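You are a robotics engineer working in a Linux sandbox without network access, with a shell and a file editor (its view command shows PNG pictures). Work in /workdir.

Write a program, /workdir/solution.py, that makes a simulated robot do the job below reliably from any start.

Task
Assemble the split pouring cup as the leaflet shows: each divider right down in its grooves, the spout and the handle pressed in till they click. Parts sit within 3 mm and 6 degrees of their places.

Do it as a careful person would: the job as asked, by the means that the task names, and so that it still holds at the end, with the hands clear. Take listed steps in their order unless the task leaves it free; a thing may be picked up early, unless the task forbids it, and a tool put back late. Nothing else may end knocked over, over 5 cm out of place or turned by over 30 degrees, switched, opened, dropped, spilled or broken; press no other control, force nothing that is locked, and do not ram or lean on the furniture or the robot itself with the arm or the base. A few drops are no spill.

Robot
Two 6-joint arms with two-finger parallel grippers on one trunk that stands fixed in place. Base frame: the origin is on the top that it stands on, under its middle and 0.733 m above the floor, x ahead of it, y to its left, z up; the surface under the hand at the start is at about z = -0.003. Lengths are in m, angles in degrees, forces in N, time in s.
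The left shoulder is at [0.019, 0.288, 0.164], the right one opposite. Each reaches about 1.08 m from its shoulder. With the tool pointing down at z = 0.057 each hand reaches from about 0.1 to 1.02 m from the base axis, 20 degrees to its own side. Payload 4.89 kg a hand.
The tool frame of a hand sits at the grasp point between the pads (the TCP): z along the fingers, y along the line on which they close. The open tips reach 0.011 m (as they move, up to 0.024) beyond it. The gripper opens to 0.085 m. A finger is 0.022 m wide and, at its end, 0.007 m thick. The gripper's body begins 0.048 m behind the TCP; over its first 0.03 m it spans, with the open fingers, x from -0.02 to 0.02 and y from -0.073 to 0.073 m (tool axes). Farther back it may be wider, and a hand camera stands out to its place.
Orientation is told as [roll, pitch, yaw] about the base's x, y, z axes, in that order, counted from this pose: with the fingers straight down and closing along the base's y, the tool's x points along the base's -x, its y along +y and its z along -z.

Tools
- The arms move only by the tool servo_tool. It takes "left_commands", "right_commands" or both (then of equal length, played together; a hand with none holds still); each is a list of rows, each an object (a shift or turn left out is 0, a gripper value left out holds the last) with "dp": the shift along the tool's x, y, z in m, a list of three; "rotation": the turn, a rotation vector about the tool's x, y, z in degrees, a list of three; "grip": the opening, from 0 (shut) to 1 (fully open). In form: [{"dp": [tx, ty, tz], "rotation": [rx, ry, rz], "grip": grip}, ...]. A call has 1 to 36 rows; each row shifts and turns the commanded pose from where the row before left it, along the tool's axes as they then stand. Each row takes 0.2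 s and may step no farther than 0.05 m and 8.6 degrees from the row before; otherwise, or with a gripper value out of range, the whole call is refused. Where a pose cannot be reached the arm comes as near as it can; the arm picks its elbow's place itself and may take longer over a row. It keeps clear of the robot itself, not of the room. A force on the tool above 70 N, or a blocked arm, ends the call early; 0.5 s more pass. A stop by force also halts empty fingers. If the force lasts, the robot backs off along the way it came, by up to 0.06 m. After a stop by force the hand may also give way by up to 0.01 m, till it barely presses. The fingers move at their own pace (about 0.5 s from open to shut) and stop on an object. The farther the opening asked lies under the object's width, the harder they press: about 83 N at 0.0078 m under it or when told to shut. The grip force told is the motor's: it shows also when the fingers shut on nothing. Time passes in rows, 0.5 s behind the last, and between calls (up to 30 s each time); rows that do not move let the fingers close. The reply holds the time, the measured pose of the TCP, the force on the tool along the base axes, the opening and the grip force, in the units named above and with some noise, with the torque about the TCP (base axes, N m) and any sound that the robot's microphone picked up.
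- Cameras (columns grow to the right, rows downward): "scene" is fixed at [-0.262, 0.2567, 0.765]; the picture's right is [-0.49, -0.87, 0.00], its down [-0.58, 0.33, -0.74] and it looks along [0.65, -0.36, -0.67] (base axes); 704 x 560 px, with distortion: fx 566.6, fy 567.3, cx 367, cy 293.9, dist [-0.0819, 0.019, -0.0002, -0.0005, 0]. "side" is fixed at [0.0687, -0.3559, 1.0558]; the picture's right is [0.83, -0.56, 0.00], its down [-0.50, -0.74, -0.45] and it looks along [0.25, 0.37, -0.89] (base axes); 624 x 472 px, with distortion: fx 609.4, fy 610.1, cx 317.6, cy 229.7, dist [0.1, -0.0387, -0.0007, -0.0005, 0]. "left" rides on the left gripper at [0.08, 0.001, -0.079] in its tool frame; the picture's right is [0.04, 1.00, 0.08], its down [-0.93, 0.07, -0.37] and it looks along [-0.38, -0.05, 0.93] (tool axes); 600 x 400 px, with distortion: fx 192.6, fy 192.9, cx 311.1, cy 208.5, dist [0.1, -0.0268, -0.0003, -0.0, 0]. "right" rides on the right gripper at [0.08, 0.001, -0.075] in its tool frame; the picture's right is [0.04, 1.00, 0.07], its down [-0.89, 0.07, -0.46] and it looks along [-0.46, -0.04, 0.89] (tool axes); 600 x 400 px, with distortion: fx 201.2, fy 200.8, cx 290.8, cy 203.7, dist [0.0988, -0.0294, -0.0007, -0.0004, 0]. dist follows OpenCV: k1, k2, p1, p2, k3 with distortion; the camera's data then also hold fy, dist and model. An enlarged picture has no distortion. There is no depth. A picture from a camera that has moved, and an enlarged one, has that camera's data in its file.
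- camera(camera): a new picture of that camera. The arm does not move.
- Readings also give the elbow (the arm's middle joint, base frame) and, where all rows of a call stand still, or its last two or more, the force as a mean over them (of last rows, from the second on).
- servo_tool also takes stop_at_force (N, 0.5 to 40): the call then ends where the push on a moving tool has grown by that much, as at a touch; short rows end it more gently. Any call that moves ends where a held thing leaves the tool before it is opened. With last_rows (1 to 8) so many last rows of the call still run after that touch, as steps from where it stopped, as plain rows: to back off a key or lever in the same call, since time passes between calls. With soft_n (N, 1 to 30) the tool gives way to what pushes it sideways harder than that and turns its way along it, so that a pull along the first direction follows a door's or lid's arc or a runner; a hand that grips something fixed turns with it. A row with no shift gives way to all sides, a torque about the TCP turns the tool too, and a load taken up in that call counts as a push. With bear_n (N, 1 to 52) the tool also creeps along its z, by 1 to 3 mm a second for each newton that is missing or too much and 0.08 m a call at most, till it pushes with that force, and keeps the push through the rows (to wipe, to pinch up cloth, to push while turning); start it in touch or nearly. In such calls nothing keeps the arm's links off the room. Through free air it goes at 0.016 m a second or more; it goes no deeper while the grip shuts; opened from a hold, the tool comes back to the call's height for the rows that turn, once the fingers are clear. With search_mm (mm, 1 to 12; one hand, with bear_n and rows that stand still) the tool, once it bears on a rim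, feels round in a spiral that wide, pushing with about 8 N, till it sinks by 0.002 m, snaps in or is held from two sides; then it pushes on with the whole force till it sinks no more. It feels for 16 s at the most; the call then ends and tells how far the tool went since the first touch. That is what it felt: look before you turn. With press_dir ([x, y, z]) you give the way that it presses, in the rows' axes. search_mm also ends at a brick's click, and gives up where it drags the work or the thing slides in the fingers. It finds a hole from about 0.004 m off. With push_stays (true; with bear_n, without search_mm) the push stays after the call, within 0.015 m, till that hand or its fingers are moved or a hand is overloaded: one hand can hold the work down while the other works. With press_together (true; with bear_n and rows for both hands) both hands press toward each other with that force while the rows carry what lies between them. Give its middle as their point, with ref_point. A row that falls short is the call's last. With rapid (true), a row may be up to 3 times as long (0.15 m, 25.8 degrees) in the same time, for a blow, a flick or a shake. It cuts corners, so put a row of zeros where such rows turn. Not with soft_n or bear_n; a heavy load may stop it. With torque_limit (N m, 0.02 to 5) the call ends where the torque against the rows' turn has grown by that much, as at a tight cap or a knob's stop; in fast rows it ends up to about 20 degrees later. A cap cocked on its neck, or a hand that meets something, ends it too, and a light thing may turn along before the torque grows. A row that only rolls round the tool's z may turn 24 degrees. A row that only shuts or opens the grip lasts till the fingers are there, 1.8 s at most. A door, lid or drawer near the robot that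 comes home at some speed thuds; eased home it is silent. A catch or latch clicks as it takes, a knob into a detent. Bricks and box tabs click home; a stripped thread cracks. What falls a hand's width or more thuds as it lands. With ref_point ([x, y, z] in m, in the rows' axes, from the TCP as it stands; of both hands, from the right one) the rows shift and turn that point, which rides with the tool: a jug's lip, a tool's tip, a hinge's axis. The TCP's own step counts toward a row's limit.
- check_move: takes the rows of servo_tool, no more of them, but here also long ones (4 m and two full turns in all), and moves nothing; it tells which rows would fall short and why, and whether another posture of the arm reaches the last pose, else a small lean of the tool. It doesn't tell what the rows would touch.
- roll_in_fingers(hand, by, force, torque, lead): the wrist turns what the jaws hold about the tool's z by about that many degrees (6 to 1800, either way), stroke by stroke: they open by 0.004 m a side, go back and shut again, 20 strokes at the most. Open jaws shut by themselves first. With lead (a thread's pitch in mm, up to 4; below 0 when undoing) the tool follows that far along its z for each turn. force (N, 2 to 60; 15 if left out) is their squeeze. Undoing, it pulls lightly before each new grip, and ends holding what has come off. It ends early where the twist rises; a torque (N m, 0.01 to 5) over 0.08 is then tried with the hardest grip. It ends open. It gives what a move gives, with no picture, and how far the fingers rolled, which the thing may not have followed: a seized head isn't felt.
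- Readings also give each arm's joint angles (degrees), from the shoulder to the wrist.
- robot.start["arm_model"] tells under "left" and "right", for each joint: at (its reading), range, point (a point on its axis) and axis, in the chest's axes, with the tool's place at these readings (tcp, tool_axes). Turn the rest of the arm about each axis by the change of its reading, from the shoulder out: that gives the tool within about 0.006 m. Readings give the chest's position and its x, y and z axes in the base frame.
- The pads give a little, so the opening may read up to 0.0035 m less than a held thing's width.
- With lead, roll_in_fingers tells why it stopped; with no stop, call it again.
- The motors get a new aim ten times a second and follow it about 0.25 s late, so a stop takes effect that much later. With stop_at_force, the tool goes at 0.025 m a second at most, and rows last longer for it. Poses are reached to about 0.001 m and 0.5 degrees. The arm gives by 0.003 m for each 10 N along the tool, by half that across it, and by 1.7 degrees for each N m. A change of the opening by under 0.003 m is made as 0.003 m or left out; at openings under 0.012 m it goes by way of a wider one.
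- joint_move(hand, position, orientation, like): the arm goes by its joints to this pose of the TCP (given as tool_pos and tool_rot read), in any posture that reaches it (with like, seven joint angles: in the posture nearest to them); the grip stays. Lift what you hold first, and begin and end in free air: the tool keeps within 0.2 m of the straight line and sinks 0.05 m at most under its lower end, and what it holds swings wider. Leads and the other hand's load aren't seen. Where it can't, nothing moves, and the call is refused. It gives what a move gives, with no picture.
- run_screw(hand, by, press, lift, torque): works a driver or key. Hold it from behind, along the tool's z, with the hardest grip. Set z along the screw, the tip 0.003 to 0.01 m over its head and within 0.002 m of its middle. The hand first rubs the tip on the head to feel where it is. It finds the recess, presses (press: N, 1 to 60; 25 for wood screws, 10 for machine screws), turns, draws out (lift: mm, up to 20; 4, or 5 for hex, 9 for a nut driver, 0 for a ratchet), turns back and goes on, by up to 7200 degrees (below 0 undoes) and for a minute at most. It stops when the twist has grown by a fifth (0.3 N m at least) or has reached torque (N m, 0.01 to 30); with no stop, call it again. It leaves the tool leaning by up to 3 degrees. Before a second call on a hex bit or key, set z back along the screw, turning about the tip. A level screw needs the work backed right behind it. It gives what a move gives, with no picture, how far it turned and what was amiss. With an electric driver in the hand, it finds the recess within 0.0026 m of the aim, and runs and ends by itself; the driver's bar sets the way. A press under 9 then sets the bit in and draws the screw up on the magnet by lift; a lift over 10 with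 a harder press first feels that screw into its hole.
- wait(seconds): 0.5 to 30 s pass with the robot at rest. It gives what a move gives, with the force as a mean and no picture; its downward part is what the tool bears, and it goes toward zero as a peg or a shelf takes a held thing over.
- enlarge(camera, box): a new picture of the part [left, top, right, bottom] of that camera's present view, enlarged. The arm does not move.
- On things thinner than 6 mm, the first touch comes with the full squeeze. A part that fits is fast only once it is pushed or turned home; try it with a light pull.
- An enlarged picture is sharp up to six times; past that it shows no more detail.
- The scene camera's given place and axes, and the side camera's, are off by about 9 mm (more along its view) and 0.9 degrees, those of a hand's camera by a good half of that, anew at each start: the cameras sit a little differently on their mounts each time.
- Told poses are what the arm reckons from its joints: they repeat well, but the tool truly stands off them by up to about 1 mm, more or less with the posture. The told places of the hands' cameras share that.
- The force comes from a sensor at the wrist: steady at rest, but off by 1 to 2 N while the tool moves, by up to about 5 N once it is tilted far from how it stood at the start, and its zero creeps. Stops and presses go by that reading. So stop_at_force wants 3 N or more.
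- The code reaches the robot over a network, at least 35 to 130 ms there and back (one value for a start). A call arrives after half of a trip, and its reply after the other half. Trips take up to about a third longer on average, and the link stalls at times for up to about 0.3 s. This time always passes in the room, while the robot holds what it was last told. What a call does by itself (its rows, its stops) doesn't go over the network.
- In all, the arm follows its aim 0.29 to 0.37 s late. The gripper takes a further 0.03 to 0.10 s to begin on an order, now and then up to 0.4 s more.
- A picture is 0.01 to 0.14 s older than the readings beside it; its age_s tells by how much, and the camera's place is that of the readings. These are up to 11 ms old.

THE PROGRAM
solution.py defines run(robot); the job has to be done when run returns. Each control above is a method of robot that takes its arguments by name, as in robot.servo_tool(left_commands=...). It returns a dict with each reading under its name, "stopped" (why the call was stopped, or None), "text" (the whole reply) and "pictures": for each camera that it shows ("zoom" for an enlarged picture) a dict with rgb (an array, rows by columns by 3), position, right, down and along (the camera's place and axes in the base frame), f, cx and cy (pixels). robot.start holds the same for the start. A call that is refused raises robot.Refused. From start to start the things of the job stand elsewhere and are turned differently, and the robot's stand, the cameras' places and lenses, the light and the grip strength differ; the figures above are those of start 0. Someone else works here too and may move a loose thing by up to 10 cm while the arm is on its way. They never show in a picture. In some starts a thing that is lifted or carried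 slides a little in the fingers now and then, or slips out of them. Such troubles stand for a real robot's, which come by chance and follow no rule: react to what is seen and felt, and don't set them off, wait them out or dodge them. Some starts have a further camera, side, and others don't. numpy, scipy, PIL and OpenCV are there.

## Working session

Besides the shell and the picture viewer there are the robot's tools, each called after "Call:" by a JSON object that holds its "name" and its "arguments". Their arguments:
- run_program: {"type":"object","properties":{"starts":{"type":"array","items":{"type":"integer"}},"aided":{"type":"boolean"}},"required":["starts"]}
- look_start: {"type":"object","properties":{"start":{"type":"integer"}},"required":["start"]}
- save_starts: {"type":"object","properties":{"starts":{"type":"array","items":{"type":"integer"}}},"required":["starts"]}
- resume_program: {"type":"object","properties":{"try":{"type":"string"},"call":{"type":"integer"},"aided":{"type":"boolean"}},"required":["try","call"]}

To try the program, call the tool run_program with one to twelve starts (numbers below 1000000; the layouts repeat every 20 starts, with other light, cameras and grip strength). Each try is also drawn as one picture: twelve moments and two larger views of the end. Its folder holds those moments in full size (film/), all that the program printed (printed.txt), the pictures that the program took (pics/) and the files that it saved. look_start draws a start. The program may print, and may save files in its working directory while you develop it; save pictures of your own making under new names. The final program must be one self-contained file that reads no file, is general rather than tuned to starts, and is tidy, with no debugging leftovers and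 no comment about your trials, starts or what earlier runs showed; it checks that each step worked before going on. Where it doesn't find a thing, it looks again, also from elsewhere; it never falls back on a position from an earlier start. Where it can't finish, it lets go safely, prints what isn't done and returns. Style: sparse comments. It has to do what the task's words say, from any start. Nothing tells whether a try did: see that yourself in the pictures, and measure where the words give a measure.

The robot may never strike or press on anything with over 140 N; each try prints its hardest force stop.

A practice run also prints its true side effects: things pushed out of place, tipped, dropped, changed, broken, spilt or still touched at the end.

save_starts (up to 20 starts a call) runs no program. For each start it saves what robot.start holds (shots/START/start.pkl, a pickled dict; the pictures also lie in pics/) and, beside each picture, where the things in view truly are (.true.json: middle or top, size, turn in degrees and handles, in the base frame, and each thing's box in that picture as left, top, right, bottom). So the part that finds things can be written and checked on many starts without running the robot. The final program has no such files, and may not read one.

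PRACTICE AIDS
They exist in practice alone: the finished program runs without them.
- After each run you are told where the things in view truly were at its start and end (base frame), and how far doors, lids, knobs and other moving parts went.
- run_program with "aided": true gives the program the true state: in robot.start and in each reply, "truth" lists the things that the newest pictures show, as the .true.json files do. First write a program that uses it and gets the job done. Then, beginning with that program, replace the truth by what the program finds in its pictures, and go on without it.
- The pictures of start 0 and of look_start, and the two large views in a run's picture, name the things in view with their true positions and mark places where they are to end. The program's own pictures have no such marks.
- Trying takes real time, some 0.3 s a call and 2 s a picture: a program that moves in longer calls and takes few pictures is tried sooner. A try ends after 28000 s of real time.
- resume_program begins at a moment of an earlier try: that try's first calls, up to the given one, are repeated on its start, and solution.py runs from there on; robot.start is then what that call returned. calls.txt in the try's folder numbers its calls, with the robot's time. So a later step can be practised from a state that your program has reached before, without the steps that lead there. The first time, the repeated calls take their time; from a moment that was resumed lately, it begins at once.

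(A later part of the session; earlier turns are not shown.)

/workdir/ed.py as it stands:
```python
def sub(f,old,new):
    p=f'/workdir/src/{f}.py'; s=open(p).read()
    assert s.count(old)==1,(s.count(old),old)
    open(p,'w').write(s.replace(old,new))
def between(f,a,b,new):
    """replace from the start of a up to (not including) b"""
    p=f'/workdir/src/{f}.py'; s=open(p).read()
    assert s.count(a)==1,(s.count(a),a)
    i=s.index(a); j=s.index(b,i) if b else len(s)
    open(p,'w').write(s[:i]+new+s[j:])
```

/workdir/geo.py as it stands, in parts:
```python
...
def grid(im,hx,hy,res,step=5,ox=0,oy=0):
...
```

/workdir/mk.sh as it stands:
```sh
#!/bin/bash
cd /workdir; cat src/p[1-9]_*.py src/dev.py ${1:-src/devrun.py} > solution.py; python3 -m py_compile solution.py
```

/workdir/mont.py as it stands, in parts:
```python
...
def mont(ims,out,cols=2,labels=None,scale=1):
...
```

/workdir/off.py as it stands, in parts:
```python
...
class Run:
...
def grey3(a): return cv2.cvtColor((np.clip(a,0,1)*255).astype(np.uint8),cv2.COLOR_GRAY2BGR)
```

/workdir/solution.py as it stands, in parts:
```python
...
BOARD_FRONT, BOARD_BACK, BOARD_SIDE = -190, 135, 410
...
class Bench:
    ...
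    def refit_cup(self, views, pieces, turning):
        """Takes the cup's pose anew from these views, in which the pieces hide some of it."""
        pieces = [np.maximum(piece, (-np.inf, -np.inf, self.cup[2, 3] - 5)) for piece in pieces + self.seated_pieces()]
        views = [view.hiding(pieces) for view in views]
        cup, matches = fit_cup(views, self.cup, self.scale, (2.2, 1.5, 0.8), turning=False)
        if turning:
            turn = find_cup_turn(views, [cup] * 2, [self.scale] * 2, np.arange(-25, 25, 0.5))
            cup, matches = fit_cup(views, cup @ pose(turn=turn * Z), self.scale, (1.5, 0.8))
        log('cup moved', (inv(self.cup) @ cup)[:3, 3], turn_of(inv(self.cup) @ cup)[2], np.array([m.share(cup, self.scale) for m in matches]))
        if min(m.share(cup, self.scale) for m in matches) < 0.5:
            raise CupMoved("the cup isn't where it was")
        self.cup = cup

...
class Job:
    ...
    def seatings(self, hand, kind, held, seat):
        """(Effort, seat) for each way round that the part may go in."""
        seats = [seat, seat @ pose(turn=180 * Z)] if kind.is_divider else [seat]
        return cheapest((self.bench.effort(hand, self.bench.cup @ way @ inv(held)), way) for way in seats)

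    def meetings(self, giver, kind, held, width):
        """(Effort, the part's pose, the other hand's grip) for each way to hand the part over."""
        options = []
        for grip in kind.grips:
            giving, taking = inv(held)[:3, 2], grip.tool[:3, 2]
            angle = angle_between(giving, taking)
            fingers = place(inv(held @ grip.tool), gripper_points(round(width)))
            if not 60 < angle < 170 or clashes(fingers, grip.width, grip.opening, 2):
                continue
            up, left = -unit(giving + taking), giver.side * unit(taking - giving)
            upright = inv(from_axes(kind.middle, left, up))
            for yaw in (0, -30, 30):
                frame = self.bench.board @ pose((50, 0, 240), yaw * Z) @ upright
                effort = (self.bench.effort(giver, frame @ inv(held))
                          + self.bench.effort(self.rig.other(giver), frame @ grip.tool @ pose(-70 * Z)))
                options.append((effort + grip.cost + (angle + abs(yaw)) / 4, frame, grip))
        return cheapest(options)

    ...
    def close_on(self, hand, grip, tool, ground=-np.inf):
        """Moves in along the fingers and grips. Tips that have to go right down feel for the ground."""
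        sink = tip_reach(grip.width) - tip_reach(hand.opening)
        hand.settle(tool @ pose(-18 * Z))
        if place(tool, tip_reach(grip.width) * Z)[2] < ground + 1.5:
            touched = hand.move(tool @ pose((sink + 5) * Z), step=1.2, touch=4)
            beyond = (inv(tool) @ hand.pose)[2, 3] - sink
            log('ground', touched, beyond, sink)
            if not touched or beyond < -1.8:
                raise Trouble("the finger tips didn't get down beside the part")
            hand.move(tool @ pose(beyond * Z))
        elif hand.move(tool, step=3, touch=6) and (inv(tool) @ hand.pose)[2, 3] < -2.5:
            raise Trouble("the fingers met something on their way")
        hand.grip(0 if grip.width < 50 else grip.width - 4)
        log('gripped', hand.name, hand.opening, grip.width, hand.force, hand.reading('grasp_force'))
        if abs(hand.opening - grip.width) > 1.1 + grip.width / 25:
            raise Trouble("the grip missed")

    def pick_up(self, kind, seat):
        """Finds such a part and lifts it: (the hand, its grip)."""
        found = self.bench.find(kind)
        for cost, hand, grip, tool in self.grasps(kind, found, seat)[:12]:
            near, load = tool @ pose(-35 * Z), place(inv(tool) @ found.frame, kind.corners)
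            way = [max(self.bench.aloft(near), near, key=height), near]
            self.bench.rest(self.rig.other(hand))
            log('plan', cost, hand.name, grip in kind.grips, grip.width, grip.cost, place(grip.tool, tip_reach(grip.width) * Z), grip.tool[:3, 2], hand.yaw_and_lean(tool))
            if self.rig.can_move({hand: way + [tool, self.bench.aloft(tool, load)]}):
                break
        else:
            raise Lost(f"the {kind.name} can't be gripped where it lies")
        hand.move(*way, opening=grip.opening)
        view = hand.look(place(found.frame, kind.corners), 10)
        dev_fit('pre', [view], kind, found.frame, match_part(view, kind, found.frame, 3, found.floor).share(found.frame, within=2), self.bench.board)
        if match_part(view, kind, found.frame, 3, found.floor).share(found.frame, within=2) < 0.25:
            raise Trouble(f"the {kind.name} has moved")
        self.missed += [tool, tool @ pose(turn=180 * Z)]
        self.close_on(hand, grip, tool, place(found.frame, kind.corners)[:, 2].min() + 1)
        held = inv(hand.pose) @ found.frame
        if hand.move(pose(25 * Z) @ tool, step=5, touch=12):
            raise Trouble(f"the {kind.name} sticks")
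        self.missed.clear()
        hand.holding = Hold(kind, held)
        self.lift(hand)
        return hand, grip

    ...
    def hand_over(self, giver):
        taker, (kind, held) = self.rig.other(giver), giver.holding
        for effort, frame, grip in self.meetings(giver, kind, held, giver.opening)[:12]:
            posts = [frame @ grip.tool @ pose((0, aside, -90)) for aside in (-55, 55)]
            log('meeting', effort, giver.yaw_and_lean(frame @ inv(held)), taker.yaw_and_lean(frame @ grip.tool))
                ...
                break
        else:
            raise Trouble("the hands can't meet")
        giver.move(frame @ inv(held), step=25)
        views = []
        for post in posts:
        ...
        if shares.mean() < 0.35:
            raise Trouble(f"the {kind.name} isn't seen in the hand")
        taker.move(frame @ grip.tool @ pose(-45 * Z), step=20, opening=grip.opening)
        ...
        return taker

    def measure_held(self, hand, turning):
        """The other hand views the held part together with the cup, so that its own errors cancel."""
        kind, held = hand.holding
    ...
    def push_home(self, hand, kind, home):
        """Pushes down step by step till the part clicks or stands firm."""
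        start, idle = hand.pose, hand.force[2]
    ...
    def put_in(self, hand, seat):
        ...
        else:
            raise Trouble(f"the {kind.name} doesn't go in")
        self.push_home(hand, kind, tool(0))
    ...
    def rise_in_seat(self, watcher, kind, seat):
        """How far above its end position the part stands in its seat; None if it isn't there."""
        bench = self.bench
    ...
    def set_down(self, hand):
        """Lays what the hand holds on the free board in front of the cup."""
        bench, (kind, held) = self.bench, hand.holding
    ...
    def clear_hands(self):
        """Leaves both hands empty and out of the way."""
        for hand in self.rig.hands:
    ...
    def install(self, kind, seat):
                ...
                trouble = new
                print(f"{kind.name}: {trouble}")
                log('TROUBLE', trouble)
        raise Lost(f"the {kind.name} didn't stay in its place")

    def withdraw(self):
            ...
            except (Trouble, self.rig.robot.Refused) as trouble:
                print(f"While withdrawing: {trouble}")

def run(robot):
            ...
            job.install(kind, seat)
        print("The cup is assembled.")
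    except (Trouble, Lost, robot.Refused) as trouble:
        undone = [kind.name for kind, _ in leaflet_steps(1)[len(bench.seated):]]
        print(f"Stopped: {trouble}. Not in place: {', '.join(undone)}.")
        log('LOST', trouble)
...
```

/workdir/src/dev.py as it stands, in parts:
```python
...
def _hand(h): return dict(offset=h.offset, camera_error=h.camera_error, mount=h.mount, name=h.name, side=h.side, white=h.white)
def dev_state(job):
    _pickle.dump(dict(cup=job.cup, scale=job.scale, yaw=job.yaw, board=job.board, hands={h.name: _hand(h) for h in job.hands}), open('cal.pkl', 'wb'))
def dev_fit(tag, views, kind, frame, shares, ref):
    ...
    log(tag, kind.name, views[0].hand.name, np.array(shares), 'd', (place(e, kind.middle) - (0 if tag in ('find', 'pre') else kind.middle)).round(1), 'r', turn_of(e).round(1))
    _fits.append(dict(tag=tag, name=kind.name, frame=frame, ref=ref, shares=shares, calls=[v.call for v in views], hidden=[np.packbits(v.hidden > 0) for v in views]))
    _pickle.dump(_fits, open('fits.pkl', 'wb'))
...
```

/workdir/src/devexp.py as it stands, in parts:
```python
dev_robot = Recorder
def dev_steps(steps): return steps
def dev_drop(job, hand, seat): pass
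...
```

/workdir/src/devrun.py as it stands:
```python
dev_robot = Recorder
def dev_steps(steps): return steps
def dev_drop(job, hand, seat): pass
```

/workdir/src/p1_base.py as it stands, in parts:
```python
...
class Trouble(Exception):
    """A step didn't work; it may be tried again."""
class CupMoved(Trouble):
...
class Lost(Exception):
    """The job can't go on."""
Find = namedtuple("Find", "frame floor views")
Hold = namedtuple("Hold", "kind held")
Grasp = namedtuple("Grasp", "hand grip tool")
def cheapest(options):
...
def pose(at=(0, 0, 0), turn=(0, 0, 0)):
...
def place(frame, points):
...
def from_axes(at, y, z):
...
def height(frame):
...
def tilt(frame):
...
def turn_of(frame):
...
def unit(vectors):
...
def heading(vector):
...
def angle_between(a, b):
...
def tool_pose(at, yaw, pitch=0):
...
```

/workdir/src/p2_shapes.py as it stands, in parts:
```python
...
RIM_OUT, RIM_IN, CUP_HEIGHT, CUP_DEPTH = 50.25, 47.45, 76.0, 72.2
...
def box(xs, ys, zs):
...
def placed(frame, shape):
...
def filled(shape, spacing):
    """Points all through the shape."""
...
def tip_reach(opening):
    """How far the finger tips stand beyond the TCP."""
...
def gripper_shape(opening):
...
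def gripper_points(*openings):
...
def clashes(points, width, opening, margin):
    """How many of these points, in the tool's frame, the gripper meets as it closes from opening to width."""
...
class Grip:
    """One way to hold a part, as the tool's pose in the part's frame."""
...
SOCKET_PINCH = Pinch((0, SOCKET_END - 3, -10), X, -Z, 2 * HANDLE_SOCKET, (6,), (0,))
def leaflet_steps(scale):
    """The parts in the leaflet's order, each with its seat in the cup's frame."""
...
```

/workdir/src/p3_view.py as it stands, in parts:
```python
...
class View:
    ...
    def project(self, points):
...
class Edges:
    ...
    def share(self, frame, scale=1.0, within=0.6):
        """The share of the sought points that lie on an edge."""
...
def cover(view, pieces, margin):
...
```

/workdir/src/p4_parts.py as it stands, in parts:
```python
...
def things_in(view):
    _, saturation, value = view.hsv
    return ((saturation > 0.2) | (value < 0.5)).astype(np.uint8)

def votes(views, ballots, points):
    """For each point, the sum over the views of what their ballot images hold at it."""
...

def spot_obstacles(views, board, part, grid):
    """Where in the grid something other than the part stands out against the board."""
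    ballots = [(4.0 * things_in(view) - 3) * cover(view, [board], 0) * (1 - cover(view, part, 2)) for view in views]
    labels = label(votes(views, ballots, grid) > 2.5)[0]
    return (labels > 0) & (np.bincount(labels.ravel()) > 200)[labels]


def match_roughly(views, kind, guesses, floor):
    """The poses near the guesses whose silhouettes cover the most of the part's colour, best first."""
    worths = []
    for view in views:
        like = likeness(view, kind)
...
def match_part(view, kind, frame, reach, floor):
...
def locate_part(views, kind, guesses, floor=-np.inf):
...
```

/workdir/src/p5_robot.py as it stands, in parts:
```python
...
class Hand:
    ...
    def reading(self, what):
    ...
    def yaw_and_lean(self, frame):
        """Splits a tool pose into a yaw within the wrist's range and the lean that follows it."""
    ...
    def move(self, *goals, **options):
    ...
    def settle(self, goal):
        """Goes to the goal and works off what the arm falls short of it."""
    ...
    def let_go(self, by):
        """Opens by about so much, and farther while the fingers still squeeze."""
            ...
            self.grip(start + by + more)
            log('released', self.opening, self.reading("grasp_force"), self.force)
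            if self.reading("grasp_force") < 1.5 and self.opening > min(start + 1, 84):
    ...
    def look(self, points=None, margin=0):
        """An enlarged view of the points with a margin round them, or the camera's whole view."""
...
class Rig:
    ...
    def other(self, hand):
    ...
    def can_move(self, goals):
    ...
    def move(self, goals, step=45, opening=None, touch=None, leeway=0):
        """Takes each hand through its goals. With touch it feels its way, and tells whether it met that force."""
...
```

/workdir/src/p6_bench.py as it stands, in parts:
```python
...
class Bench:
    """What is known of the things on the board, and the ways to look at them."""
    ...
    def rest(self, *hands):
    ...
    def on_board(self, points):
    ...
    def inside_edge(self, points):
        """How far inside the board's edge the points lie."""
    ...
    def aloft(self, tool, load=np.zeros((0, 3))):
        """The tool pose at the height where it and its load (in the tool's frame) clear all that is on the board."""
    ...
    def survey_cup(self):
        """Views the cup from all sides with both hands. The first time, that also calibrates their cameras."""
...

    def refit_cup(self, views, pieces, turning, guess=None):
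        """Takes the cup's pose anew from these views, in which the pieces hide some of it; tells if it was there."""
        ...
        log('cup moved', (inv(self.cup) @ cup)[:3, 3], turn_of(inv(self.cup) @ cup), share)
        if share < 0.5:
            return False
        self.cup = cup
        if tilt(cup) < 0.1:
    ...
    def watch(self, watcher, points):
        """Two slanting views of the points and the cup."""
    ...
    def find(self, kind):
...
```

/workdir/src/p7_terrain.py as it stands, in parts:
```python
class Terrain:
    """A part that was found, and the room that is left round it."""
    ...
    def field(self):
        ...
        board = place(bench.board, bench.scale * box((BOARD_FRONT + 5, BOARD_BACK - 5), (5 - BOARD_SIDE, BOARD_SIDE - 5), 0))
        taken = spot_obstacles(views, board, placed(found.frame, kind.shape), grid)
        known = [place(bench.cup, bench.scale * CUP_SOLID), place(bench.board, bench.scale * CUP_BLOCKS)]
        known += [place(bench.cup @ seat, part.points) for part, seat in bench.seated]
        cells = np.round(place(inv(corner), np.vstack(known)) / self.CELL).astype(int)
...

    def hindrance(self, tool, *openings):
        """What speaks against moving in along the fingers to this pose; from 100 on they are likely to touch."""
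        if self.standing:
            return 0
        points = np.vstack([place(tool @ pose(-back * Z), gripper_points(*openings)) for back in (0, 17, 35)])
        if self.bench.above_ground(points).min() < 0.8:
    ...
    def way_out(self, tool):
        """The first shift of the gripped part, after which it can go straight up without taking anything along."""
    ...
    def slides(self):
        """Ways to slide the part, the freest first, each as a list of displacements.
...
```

```bash
cd /workdir && cat > src/p8_job.py <<'E'
# ---------------------------------------------------------------- the job

class Job:
    def __init__(self, robot):
        self.rig = Rig(robot)
        self.bench = Bench(self.rig)
        self.missed = []

    def reachable(self, hand, *tools):
        self.bench.rest(self.rig.other(hand))
        return self.rig.can_move({hand: tools})

    def approach(self, tool):
        near = tool @ pose(-RUN_UP * Z)
        return max(self.bench.aloft(near), near, key=height), near

    def seatings(self, hand, kind, held, seat):
        """(Effort, seat) for each way round that the part may go in."""
        seats = [seat, seat @ pose(turn=180 * Z)] if kind.is_divider else [seat]
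        return cheapest((self.bench.effort(hand, self.bench.cup @ way @ inv(held)), way) for way in seats)

    def meetings(self, giver, kind, held, width):
        """(Effort, the part's pose, the other hand's grip) for each way to hand the part over."""
        bench, options = self.bench, []
        for grip in kind.grips:
            giving, taking = inv(held)[:3, 2], grip.tool[:3, 2]
            angle = angle_between(giving, taking)
            fingers = place(inv(held @ grip.tool), gripper_points(round(width)))
            if not 60 < angle < 170 or clashes(fingers, grip.width, grip.opening, 2):
                continue
            up, left = -unit(giving + taking), giver.side * unit(taking - giving)
            upright = inv(from_axes(kind.middle, left, up))
            for yaw, level in itertools.product((0, -30, 30), (185, 240)):
                frame = bench.board @ pose((50, 0, level), yaw * Z) @ upright
                tools = frame @ inv(held), frame @ grip.tool
                if all(height(tool) > height(bench.aloft(tool)) + 10 for tool in tools):
                    effort = bench.effort(giver, tools[0]) + bench.effort(self.rig.other(giver), tools[1] @ pose(-70 * Z))
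                    options.append((effort + grip.cost + (angle + abs(yaw) + level - 185) / 4, frame, grip))
        return cheapest(options)

    def choose_grasp(self, terrain, frame, seat, limit):
        """The best way to take the part in this pose whose hindrance is under the limit, or None."""
        bench, kind, options, plans = self.bench, terrain.kind, [], []
        for grip in kind.grips + ([] if terrain.standing else kind.spare_grips):
            tool = frame @ grip.tool
            slant = 180 - tilt(tool)
            hindrance = terrain.hindrance(tool, grip.width, grip.opening) if slant < 65 else np.inf
            if hindrance < limit:
                tried = sum(np.abs((tool - old)[:3, 2:] * (20, 1)).max() < 6 for old in self.missed)
                options.append((grip.cost + slant + hindrance + 80 * tried, grip, tool))
        for (cost, grip, tool), hand in itertools.product(cheapest(options)[:24], self.rig.hands):
            held = inv(grip.tool)
            lifted = bench.aloft(tool, place(held, kind.corners))
            cost += bench.effort(hand, tool, lifted)
            sequels = cost < 600 and (self.seatings(hand, kind, held, seat) if grip in kind.grips
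                                      else self.meetings(hand, kind, held, grip.width))
            if sequels:
                plans.append((cost + sequels[0][0], Grasp(hand, grip, tool), lifted))
        for cost, grasp, lifted in cheapest(plans)[:12]:
            hand, grip, tool = grasp; log('plan', cost, hand.name, grip in kind.grips, grip.width, 'hindrance', terrain.hindrance(tool, grip.width, grip.opening), place(grip.tool, tip_reach(grip.width) * Z), grip.tool[:3, 2], hand.yaw_and_lean(tool))
            if cost < 700 and self.reachable(grasp.hand, *self.approach(grasp.tool), grasp.tool, lifted):
                return grasp
        return None

    def close_on(self, hand, grip, tool):
        hand.settle(tool @ pose(-RUN_UP * Z))
        if hand.move(tool, step=3, touch=5) and (inv(tool) @ hand.pose)[2, 3] < -2.5:
            raise Trouble("the fingers met something on their way")
        hand.grip(0 if grip.width < 50 else grip.width - 4)
        log('gripped', hand.name, hand.opening, grip.width, hand.force, hand.reading('grasp_force'))
        if abs(hand.opening - grip.width) > 1.1 + grip.width / 25 or hand.reading("grasp_force") < 10:
            raise Trouble("the grip missed")

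    def touches(self, terrain, path, opening):
        """(Cost, hand, tool poses) for the ways to lead the part along this path under the finger tips."""
        kind, options, plans = terrain.kind, [], []
        for aside, yaw, pitch in itertools.product((0 * X, X, -X, Z, -Z), range(0, 360, 30), (0, 15)):
            spot = terrain.points[norm(kind.points - kind.points.mean(0) - 12 * aside, axis=1).argmin()]
            tools = [step @ tool_pose(spot + 6 * Z, yaw, pitch) @ pose(-tip_reach(opening) * Z) for step in path]
            hindrances = [terrain.hindrance(tool, opening) for tool in tools[::3]]
            tips = place(tools[-1], box(0, (-opening / 2 - 4, opening / 2 + 4), tip_reach(opening)))
            if not terrain.flat or self.bench.inside_edge(tips).min() > 8:
                options.append((max(hindrances) + np.mean(hindrances) + 15 * norm(aside) + pitch, tools))
        for (cost, tools), hand in itertools.product(cheapest(options)[:40], self.rig.hands):
            if np.ptp([hand.yaw_and_lean(tool)[0] for tool in tools]) < 200:
                plans.append((cost + self.bench.effort(hand, *tools[::3], tools[-1]), hand, tools))
        return [plan for plan in cheapest(plans) if plan[0] < 700]

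    def slide(self, terrain, seat):
        """Slides the part under the finger tips to where it can be gripped; False if there is no such way."""
        if terrain.standing or terrain.on_cup and not terrain.flat:
            return False
        opening = 26 if terrain.flat else 0
        for path in itertools.islice(terrain.slides(), 12):
            if terrain.flat and not self.choose_grasp(terrain, path[-1] @ terrain.found.frame, seat, CLEAR):
                continue
            for cost, hand, tools in self.touches(terrain, path, opening)[:6]:
                log('touch', cost, hand.name, hand.yaw_and_lean(tools[0]), hand.yaw_and_lean(tools[-1]))
                if self.reachable(hand, self.bench.aloft(tools[0]), *tools):
                    self.drag(hand, tools, opening, terrain)
                    return True
        return False

    def drag(self, hand, tools, opening, terrain):
        self.missed, self.bench.overview = [], []
        hand.move(self.bench.aloft(tools[0]), opening=opening)
        touched = hand.move(tools[0], step=4, touch=6) or hand.move(pose(-12 * Z) @ tools[0], step=1.5, touch=4)
        log('touched', touched, height(hand.pose) - height(tools[0]))
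        if not touched or height(hand.pose) - tip_reach(opening) > terrain.points[:, 2].max() + 7:
            raise Trouble("the finger tips didn't land on the part")
        pressing = pose((height(hand.pose) - height(tools[0]) - (5 if terrain.flat and not terrain.on_cup else 2.5)) * Z)
        hand.move(pressing @ tools[0])
        met = hand.move(*(pressing @ tool for tool in tools), step=3, touch=18)
        log('dragged', met, hand.force)
        hand.move(pose(20 * Z) @ hand.pose, step=5)
        self.lift(hand)

    def pick_up(self, kind, seat):
        """Finds such a part and lifts it: (the hand, its grip)."""
        for slides_left in range(5, -1, -1):
            found = self.bench.find(kind)
            terrain = Terrain(self.bench, kind, found)
            log('terrain', terrain.standing, terrain.flat, terrain.on_cup)
            grasp = len(self.missed) < 2 and self.choose_grasp(terrain, found.frame, seat, CLEAR)
            if grasp or not (slides_left and self.slide(terrain, seat)):
                break
        grasp = grasp or self.choose_grasp(terrain, found.frame, seat, 2 * CLEAR)
        if not grasp:
            raise Lost(f"the {kind.name} can't be gripped where it lies")
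        hand, grip, tool = grasp
        hand.move(*self.approach(tool), opening=grip.opening)
        self.missed.append(tool)
        view = hand.look(terrain.points, 10)
        dev_fit('pre', [view], kind, found.frame, match_part(view, kind, found.frame, 3, found.floor).share(found.frame, within=2), self.bench.board)
        if match_part(view, kind, found.frame, 3, found.floor).share(found.frame, within=2) < 0.25:
            raise (CupMoved if terrain.standing else Trouble)(f"the {kind.name} has moved")
        self.close_on(hand, grip, tool)
        held = inv(hand.pose) @ found.frame
        log('way out', terrain.way_out(tool))
        if hand.move(pose(terrain.way_out(tool)) @ tool, step=5, touch=12):
            raise Trouble(f"the {kind.name} sticks")
        self.missed, hand.holding = [], Hold(kind, held)
        self.lift(hand)
        return hand, grip

    def lift(self, hand):
        load = [place(hand.holding.held, hand.holding.kind.corners)] if hand.holding else []
        goal = self.bench.aloft(hand.pose, *load)
        if height(goal) > height(hand.pose) + 2:
            hand.move(goal, step=GENTLY)

    def hand_over(self, giver):
        taker, (kind, held) = self.rig.other(giver), giver.holding
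        for effort, frame, grip in self.meetings(giver, kind, held, giver.opening)[:30]:
            posts = [frame @ grip.tool @ pose((0, aside, -90)) for aside in (-55, 55)]
            log('meeting', effort, height(frame), giver.yaw_and_lean(frame @ inv(held)), taker.yaw_and_lean(frame @ grip.tool))
            if effort < 500 and self.rig.can_move({giver: [frame @ inv(held)], taker: posts + [frame @ grip.tool]}):
                break
        else:
            raise Trouble("the hands can't meet")
        giver.move(frame @ inv(held), step=GENTLY)
        views = []
        for post in posts:
            taker.move(post, opening=85)
            views.append(taker.look(place(frame, kind.corners), 20))
        views.append(giver.look(place(frame, kind.corners), 15))
        frame, shares = locate_part(views, kind, [giver.pose @ held])
        dev_fit('meet', views, kind, frame, shares, giver.pose @ held)
        if shares.mean() < 0.35:
            raise Trouble(f"the {kind.name} isn't seen in the hand")
        taker.move(frame @ grip.tool @ pose(-RUN_UP * Z), step=GENTLY, opening=grip.opening)
        self.close_on(taker, grip, frame @ grip.tool)
        taker.holding = Hold(kind, inv(taker.pose) @ frame)
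        giver.let_go(12)
        giver.move(giver.pose @ pose(-60 * Z), step=12)
        giver.move(pose(80 * (Z + giver.side * self.bench.board[:3, 1])) @ giver.pose, leeway=60)
        self.bench.rest(giver)
        return taker

    def measure_held(self, hand, turning):
        """The other hand views the held part together with the cup, so that its own errors cancel."""
        kind, held = hand.holding
        for turns in ((0,), (0, -25, 25), (0, -50, -25, 25, 50)):
            views = self.bench.watch(self.rig.other(hand), place(hand.pose @ held, kind.corners))
            tips = hand.pose @ pose(18 * Z)
            guesses = [tips @ pose(turn=turn * Y) @ inv(tips) @ hand.pose @ held for turn in turns]
            frame, shares = locate_part(views, kind, guesses)
            dev_fit('held', views, kind, frame, shares, hand.pose @ held)
            if shares.min() > 0.45:
                hand.holding = Hold(kind, inv(hand.pose) @ frame)
                if not self.bench.refit_cup(views, placed(frame, kind.shape), turning):
                    raise CupMoved("the cup isn't where it was")
                return
        raise Trouble(f"the {kind.name} isn't seen in the hand")

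    def rise_over(self, hand, home):
        return (hand.pose - home)[:3, 3] @ self.bench.cup[:3, 2]

    def push_home(self, hand, kind, home):
        """Pushes down step by step till the part clicks or stands firm."""
        start, idle, up = hand.pose, hand.force, self.bench.cup[:3, 2]
        for depth in np.arange(2.5, kind.depth + 20, 2.5):
            rise = self.rise_over(hand, home)
            limit = 55 if not kind.is_divider else 25 if rise > 1.5 else 10
            if self.rig.clicked or rise < -3 or (hand.force - idle) @ up > limit:
                break
            hand.move(pose(-depth * up) @ start, touch=30)
            log('  push', depth, self.rise_over(hand, home), hand.force)
        hand.move(hand.pose)

    def put_in(self, hand, seat):
        bench, kind = self.bench, hand.holding.kind
        seat = self.seatings(hand, kind, hand.holding.held, seat)[0][1]

        def tool(rise, aside=0 * Z):
            return bench.cup @ seat @ pose(rise * Z + aside) @ inv(hand.holding.held)

        for aside in 1.5 * np.array([0 * Y, 0 * Y, Y, -Y, X, -X]):
            hand.move(bench.aloft(tool(kind.depth), place(hand.holding.held, kind.corners)), step=GENTLY)
            self.measure_held(hand, turning=True)
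            hand.move(tool(kind.depth + 24), step=GENTLY)
            hand.settle(tool(kind.depth + 9))
            self.measure_held(hand, turning=False)  # this low, the hand shades the sockets
            hand.settle(tool(kind.depth + 4, aside))
            hand.move(tool(-2, aside), step=2.5 if kind.is_divider else 1.5, touch=5)
            log('down', self.rise_over(hand, tool(0)), hand.force)
            if self.rise_over(hand, tool(0)) < kind.depth - 6:
                break
            hand.move(pose(10 * Z) @ hand.pose, step=5)
        else:
            raise Trouble(f"the {kind.name} doesn't go in")
        self.push_home(hand, kind, tool(0))
        hand.let_go(3.5)
        up = bench.cup[:3, 2]
        hand.move(pose(10 * up) @ hand.pose, step=3)
        hand.move(pose(20 * up) @ hand.pose, step=5, opening=hand.opening + 4)
        hand.move(pose(90 * Z) @ hand.pose)

    def press_from_above(self, hand, kind, seat, rise):
        home = tool_pose(place(self.bench.cup @ seat, kind.crown) + tip_reach(0) * Z, self.bench.yaw)
        hand.move(pose((rise + 60) * Z) @ home, pose((rise + 10) * Z) @ home, step=GENTLY, opening=0)
        hand.move(pose(-2 * Z) @ home, step=2, touch=5)
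        self.push_home(hand, kind, home)
        hand.move(pose(100 * Z) @ hand.pose, step=GENTLY)

    def rise_in_seat(self, watcher, kind, seat):
        """How far above its end position the part stands in its seat; None if it isn't there."""
        bench = self.bench
        views = bench.watch(watcher, place(bench.cup @ seat, kind.corners))
        bench.refit_cup(views, placed(bench.cup @ seat, kind.shape), turning=kind.is_divider, least=0.7)
        goal = bench.cup @ seat
        floor = height(bench.cup) - 3 if kind.colour else -np.inf
        frame, shares = locate_part(views, kind, [goal], floor)
        dev_fit('seated', views, kind, frame, shares, goal)
        offset = place(inv(goal) @ frame, kind.crown) - kind.crown
        near = norm(offset[:2]) < (3 if kind.is_divider else 7) and norm(turn_of(inv(goal) @ frame)) < 12
        return offset[2] if near and shares.mean() > 0.35 else None

    def right_cup(self):
        """Takes the tipped cup by a socket and stands it upright between its blocks."""
        bench = self.bench
        home = pose(place(bench.board, bench.scale * CUP_HEIGHT * Z), heading(bench.cup[:3, 0]) * Z)
        grips = [Grip(SOCKET_PINCH, bench.scale, SOCKET_PINCH.depths[0], 0, roll) for roll in (0, 180)]
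        _, hand, grip = cheapest((bench.effort(hand, bench.cup @ grip.tool), hand, grip)
                                 for hand in self.rig.hands for grip in grips)[0]
        bench.rest(self.rig.other(hand))
        hand.move(*self.approach(bench.cup @ grip.tool), opening=grip.opening)
        self.close_on(hand, grip, bench.cup @ grip.tool)
        hand.move(pose(25 * Z) @ hand.pose, pose(25 * Z) @ home @ grip.tool, step=3, touch=15)
        hand.move(pose(-4 * Z) @ home @ grip.tool, step=1.5, touch=5)
        hand.let_go(10)
        hand.move(pose(120 * Z) @ hand.pose, step=10)
        if not bench.refit_cup(bench.watch(self.rig.other(hand), home[None, :3, 3]), [], False, home):
            raise CupMoved("the cup isn't where it was put")

    def set_down(self, hand):
        """Lays what the hand holds on the free board in front of the cup."""
        bench, (kind, held) = self.bench, hand.holding
        bench.rest(self.rig.other(hand))
        load = place(held, kind.corners)
        tool = tool_pose((0, 0, 0), bench.yaw)
        tool = bench.aloft(pose(place(bench.board, -125 * X) - place(tool, load.mean(0))) @ tool, load)
        drop = place(tool, load)[:, 2].min() - height(bench.board)
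        hand.move(tool, step=GENTLY)
        hand.move(pose(-(drop + 8) * Z) @ tool, step=4, touch=4)
        hand.let_go(20)
        self.lift(hand)

    def clear_hands(self):
        """Leaves both hands empty and out of the way."""
        for hand in self.rig.hands:
            if not hand.holding or hand.opening < 1 or hand.reading("grasp_force") < 5:
                hand.let_go(6)
                hand.move(hand.pose @ pose(-RUN_UP * Z), step=10, leeway=RUN_UP)
        for hand in sorted(self.rig.hands, key=lambda hand: bool(hand.holding)):
            self.lift(hand)
            if hand.holding:
                self.set_down(hand)
            self.bench.rest(hand)

    def recover(self, trouble):
        self.clear_hands()
        self.bench.overview = []
        if isinstance(trouble, CupMoved):
            self.bench.survey_cup()

    def install(self, kind, seat):
        hand, pressed, trouble, rightings = None, False, None, 0
        for _ in range(20):
            try:
                if trouble:
                    trouble = self.recover(trouble)
                rise = self.rise_in_seat(self.rig.other(hand), kind, seat) if hand else None
                if tilt(self.bench.cup) > 1.5 and rightings < 3:
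                    rightings += 1
                    self.right_cup()
                elif rise is None:
                    hand, pressed, self.rig.clicked = None, False, False
                    hand, grip = self.pick_up(kind, seat)
                    if grip not in kind.grips:
                        hand = self.hand_over(hand)
                    dev_drop(self, hand, seat)
                    self.put_in(hand, seat)
                elif rise > 2 or not (kind.is_divider or pressed or self.rig.clicked):
                    self.rig.clicked = False
                    self.press_from_above(hand, kind, seat, rise)
                    pressed = True
                else:
                    return self.bench.seated.append((kind, seat))
            except Trouble as new:
                trouble = new
                print(f"{kind.name}: {trouble}")
                log('TROUBLE', trouble)
        raise Lost(f"the {kind.name} didn't stay in its place")

    def withdraw(self):
        for _ in range(3):
            try:
                return self.clear_hands()
            except (Trouble, self.rig.robot.Refused) as trouble:
                print(f"While withdrawing: {trouble}")


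def run(robot):
    job = Job(dev_robot(robot))
    bench = job.bench
    try:
        bench.survey_cup()
        for kind, seat in dev_steps(leaflet_steps(bench.scale)):
            job.install(kind, seat)
        print("The cup is assembled.")
    except (Trouble, Lost, robot.Refused) as trouble:
        undone = [kind.name for kind, _ in leaflet_steps(1)[len(bench.seated):]]
        print(f"Stopped: {trouble}. Not in place: {', '.join(undone)}.")
        log('LOST', trouble)
    if bench.cup is not None:
        job.withdraw()
E
python3 - <<'E'
from ed import *
sub('p6_bench','turning, guess=None):','turning, guess=None, least=0.5):')
sub('p6_bench','''        if share < 0.5:
            return False
        self.cup = cup''','''        if share < least:
            return False
        self.cup = cup''')
sub('p7_terrain','class Terrain:','''RUN_UP, GENTLY, CLEAR = 50, 25, 100


class Terrain:''')
sub('p7_terrain','for back in (0, 17, 35)','for back in (0, RUN_UP / 3, RUN_UP)')
sub('p7_terrain','from 100 on they','from CLEAR on they')
E
cat > t7.py <<'E'
"""t7.py run call: plan offline for the part found there"""
from off import *
import time
def log(*a): print(*[round(float(x),1) if isinstance(x,(float,np.floating)) else x for x in a])
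def setup(run,call,seated=None):
    d=Run(run); f=[f for f in d.fits if f['calls'][-1]<=call and f['tag']=='find']; f=max([g for g in f if g['calls']==f[-1]['calls']],key=lambda g:np.mean(g['shares']))
    rig=Rig.__new__(Rig); hs=[]
    for n in ('left','right'):
        h=Hand.__new__(Hand); h.__dict__.update(vars(d.hands[n])); h.rig=rig
        h.base=1000*np.add(d.R[0][2]['arm_model'][n]['point'][0],d.R[1][2]['chest position']); hs.append(h)
    rig.hands=tuple(hs); rig.can_move=lambda g:True
    job=Job.__new__(Job); job.rig=rig; job.missed=[]; b=job.bench=Bench(rig); b.rest=lambda *a:None
    b.cup,b.board,b.scale,b.yaw=f.get('cup',d.cup),d.board,d.scale,d.yaw
    steps=leaflet_steps(d.scale)
    n=sum(1 for g in d.fits if g['tag']=='seated' and g['calls'][-1]<call and np.mean(g['shares'])>.5)
    b.seated=[(d.kinds[k],s) for k,s in f['seated']] if 'seated' in f else steps[:n]
    ov=[i for i in range(1,f['calls'][0]) if d.R[i][0]=='enlarge' and d.R[i][1]['box']==[0,0,600,400]][-6:]
    b.overview=[d.view(i) for i in ov]
    k,seat=[s for s in steps if s[0].name==f['name']][0]
    return d,job,Terrain(b,k,Find(f['frame'],-np.inf,d.views(f))),seat
def picture(T,path=(),tool=None,opening=20):
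    corner,val=T.field; b=T.bench
    H=((val>.9)*np.arange(val.shape[2])).max(2)*5
    im=cv2.resize(cv2.applyColorMap(H.astype(np.uint8),cv2.COLORMAP_TURBO),None,fx=4,fy=4,interpolation=cv2.INTER_NEAREST)
    def poly(p,c): cv2.polylines(im,[cv2.convexHull(((place(inv(corner),p)[:,1::-1]/3+.5)*4).astype(np.int32))],True,c,1)
    poly(place(b.board,b.scale*box((BOARD_FRONT,BOARD_BACK),(-BOARD_SIDE,BOARD_SIDE),0)),(128,128,128))
    for s in list(path[::3])+list(path[-1:]):
        for p in placed(s@T.found.frame,T.kind.shape): poly(p,(160,160,160))
    for p in placed(T.found.frame,T.kind.shape): poly(p,(255,255,255))
    if tool is not None:
        for i in (0,4): poly(place(tool,gripper_shape(opening)[i]),(255,0,255))
    return np.ascontiguousarray(im[::-1,::-1])
if __name__=='__main__':
    ims=[]; a=sys.argv[1:]
    for run,call in zip(a[::2],a[1::2]):
        d,job,T,seat=setup(run,int(call)); t=time.time(); T.field
        print('==',run,call,T.kind.name,T.standing,T.flat,T.on_cup,T.bench.on_board(T.middle),round(time.time()-t,1)); t=time.time()
        g=job.choose_grasp(T,T.found.frame,seat,CLEAR); print('t',round(time.time()-t,1))
        if g: print('out',T.way_out(g.tool)); ims.append(picture(T,(),g.tool,g.grip.opening))
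        else:
            job.drag=lambda hand,tools,o,T: ims.append(picture(T,[t@inv(tools[0]) for t in tools],tools[0],o))
            if not job.slide(T,seat): print('no slide'); g=job.choose_grasp(T,T.found.frame,seat,2*CLEAR); ims.append(picture(T,(),g and g.tool,g.grip.opening if g else 0))
        print('t',round(time.time()-t,1))
    mont(ims,'v/a.png',3 if len(ims)>4 else 2,scale=0.75 if len(ims)>4 else 1)
E
./mk.sh && python3 t7.py 013_start18 111 013_start3 261 013_start35 79 012_start3 368 013_start2 289
```

```text
== 013_start18 111 wide divider False True False [ -89.27 -108.74    2.05] 0.7
t 0.0
t 5.4
== 013_start3 261 narrow divider False False False [  14.79 -100.13   11.65] 0.7
t 0.0
t 0.4
== 013_start35 79 wide divider False True True [24.82  2.34 74.19] 0.6
t 0.1
t 5.0
== 012_start3 368 spout False False False [-128.56   -0.2     9.9 ] 0.6
t 0.0
out [ 0.  0. 25.]
t 0.1
== 013_start2 289 narrow divider False False False [159.06  23.63  14.57] 0.7
t 0.1
no slide
t 3.2
```

View /workdir/v/a.png

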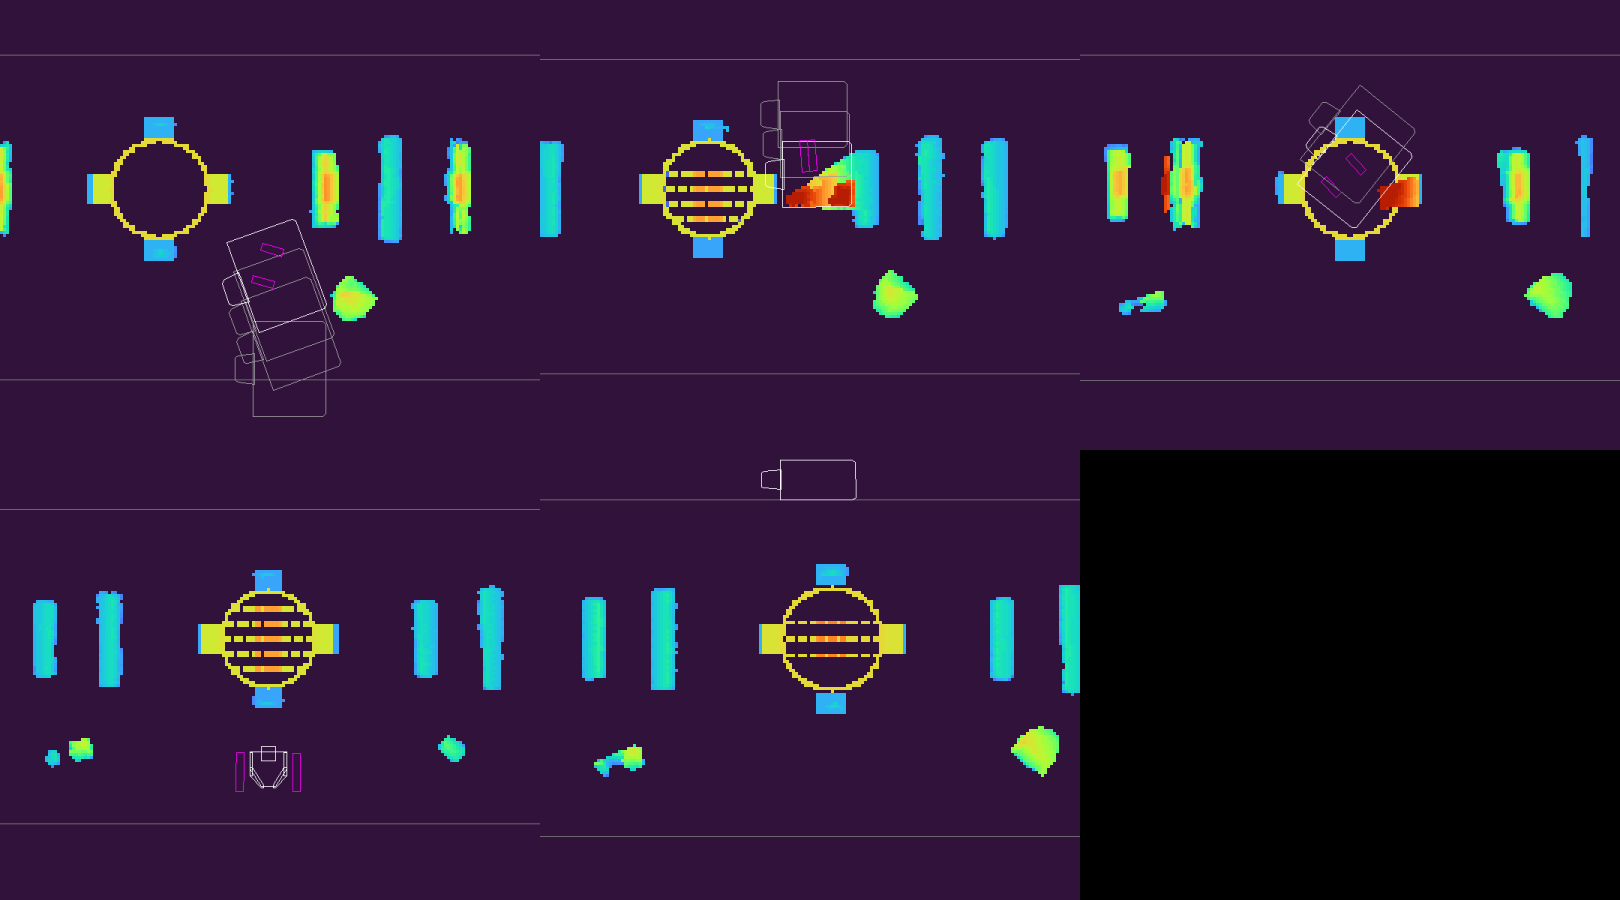

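```bash
cd /workdir && python3 - <<'E'
from ed import *
between('p4_parts','def spot_obstacles(','def match_roughly(','''def spot_obstacles(views, board, part, grid):
    """Where in the grid something other than the part stands out against the board."""
    outlines = [cover(view, part, 2) for view in views]
    ballots = [(4.0 * cv2.dilate(things_in(view), None) - 3) * cover(view, [board], 0) * (1 - outline)
               for view, outline in zip(views, outlines)]
    before_part = votes(views, outlines, grid) * (grid[..., 2] > np.vstack(part)[:, 2].max())
    labels = label(votes(views, ballots, grid) - before_part / 2 > 2.5)[0]
    return (labels > 0) & (np.bincount(labels.ravel()) > 200)[labels]


''')
sub('p7_terrain','''        taken = spot_obstacles(views, board, placed(found.frame, kind.shape), grid)
''','''        taken = spot_obstacles(views, board, placed(found.frame, kind.shape), grid)
        taken &= grid[..., 2] < height(bench.cup) + 22
''')
E
./mk.sh && python3 t7.py 013_start18 111 013_start3 261 013_start35 79 012_start3 368 013_start2 289 && cp v/a.png v/b.png && python3 - <<'E'
from t7 import *
ims=[]
for run,call in (('013_start2',289),('012_start3',368)):
    d,job,T,seat=setup(run,call); b=job.bench
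    for v in b.overview:
        c=tuple(map(float,v.project(place(b.board,(-117,206,40)))))
        ims.append(cv2.resize(np.vstack([cv2.getRectSubPix(bgr(v),(100,100),c),cv2.getRectSubPix(grey3(things_in(v)),(100,100),c)]),None,fx=2,fy=2))
mont(ims,'v/a.png',6)
E
```

```text
== 013_start18 111 wide divider False True False [ -89.27 -108.74    2.05] 1.3
t 0.0
t 5.9
== 013_start3 261 narrow divider False False False [  14.79 -100.13   11.65] 1.3
t 2.0
out [35.  0.  7.]
t 2.1
== 013_start35 79 wide divider False True True [24.82  2.34 74.19] 1.2
t 0.1
t 5.1
== 012_start3 368 spout False False False [-128.56   -0.2     9.9 ] 1.2
t 0.0
out [ 0.  0. 25.]
t 0.1
== 013_start2 289 narrow divider False False False [159.06  23.63  14.57] 1.1
t 0.1
no slide
t 3.3
```

View /workdir/v/b.png

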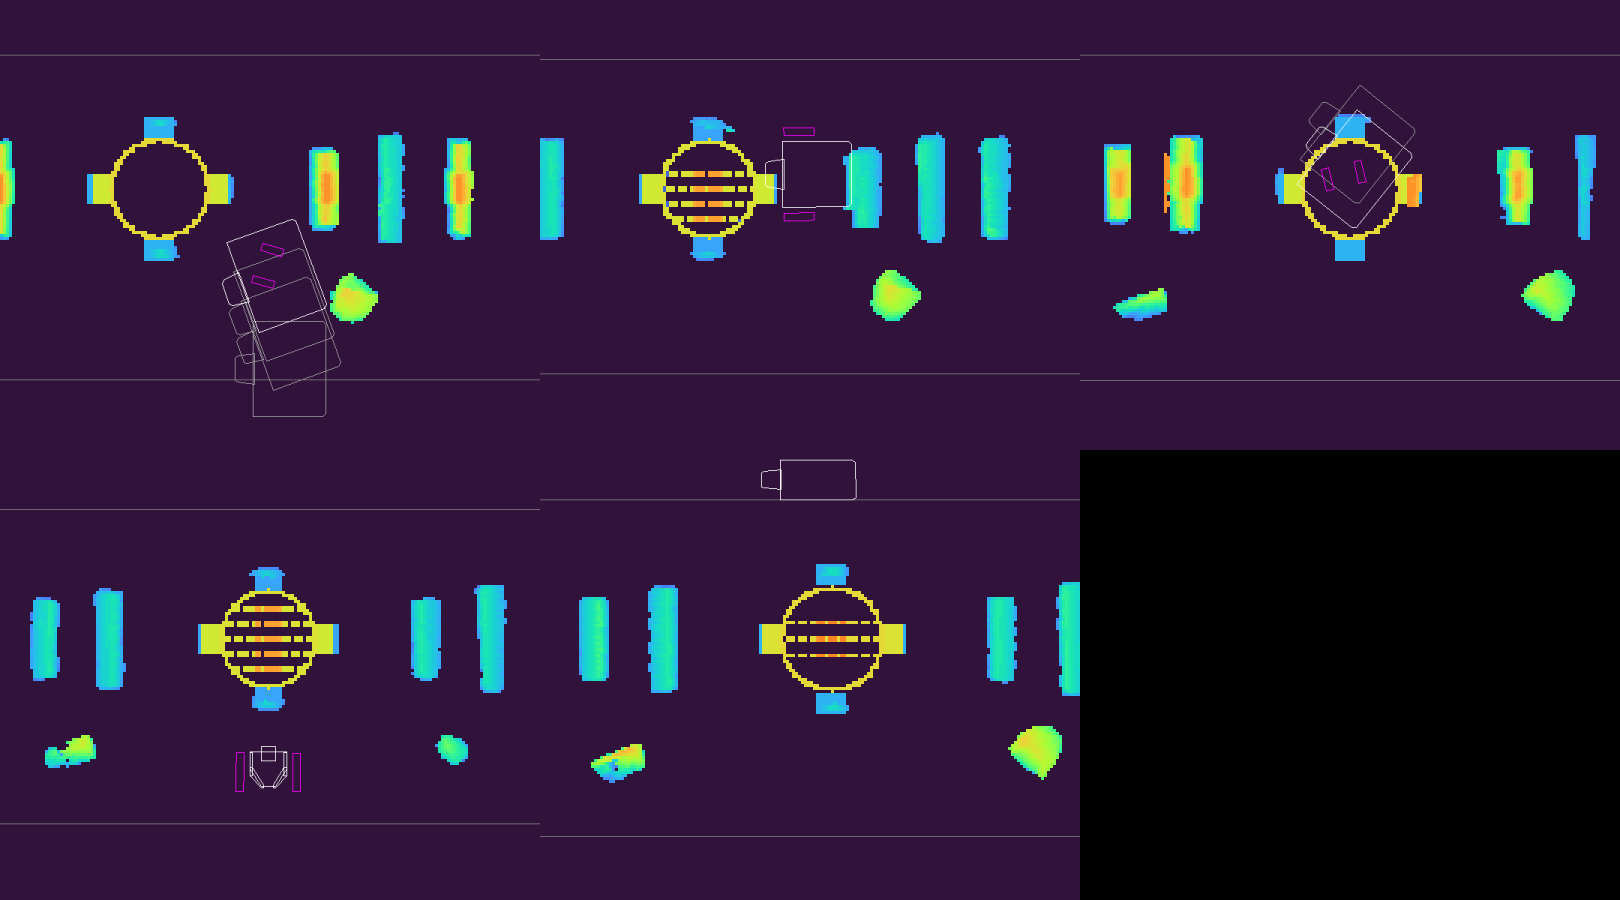

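View /workdir/v/a.png

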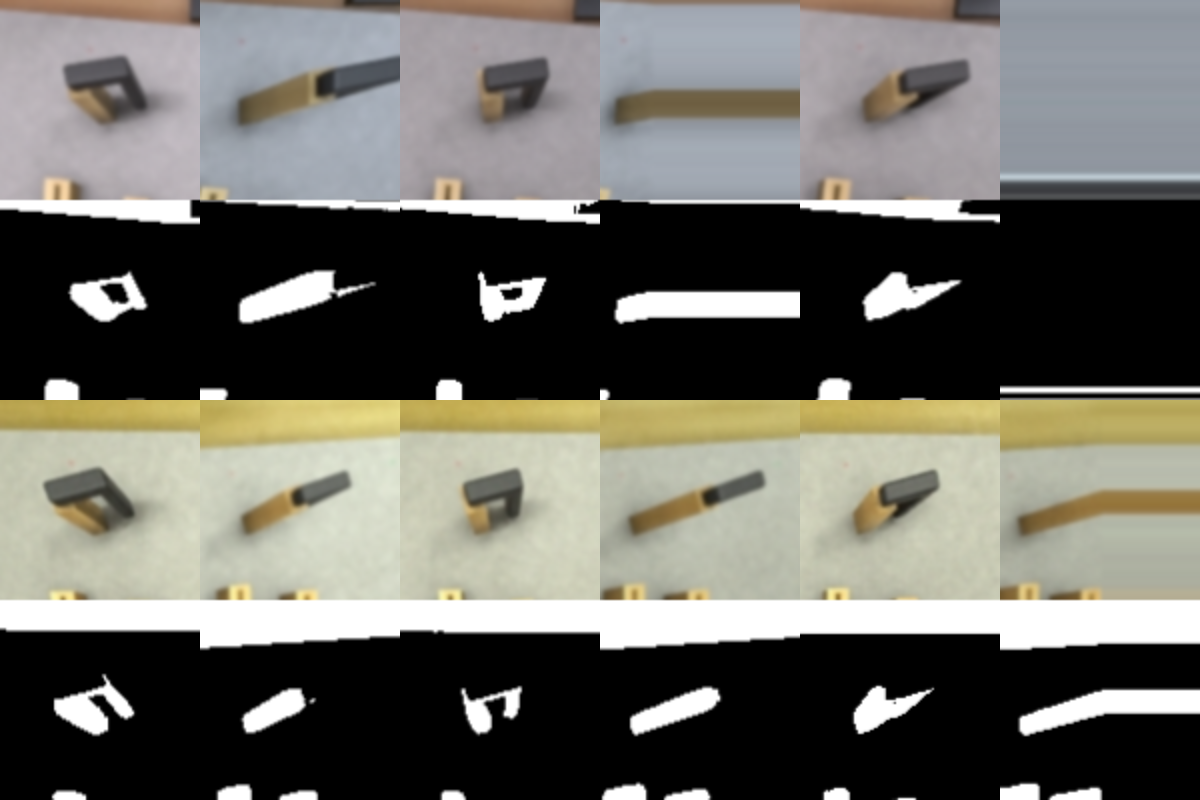

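```bash
cd /workdir && python3 - <<'E'
from ed import *
sub('p4_parts','(value < 0.5)','(value < 0.65)')
sub('p7_terrain','place(bench.cup @ seat, part.points)','place(bench.cup @ seat, filled(part.shape, 2))')
sub('dev','''def dev_state(job):
''','''_bench = []
def dev_state(job):
    _bench.append(job)
''')
sub('dev','_fits.append(dict(tag=tag,','_fits.append(dict(cup=_bench[0].cup, seated=[(k.name, s) for k, s in _bench[0].seated], tag=tag,')
E
sed -i 's/25)$/GENTLY)/' mkdrop.py; python3 mkdrop.py 'steps' "{'w':1,'m':1,'n':1,'s':1,'h':1}" 0.05 1.0
```

```text
(no output)
```

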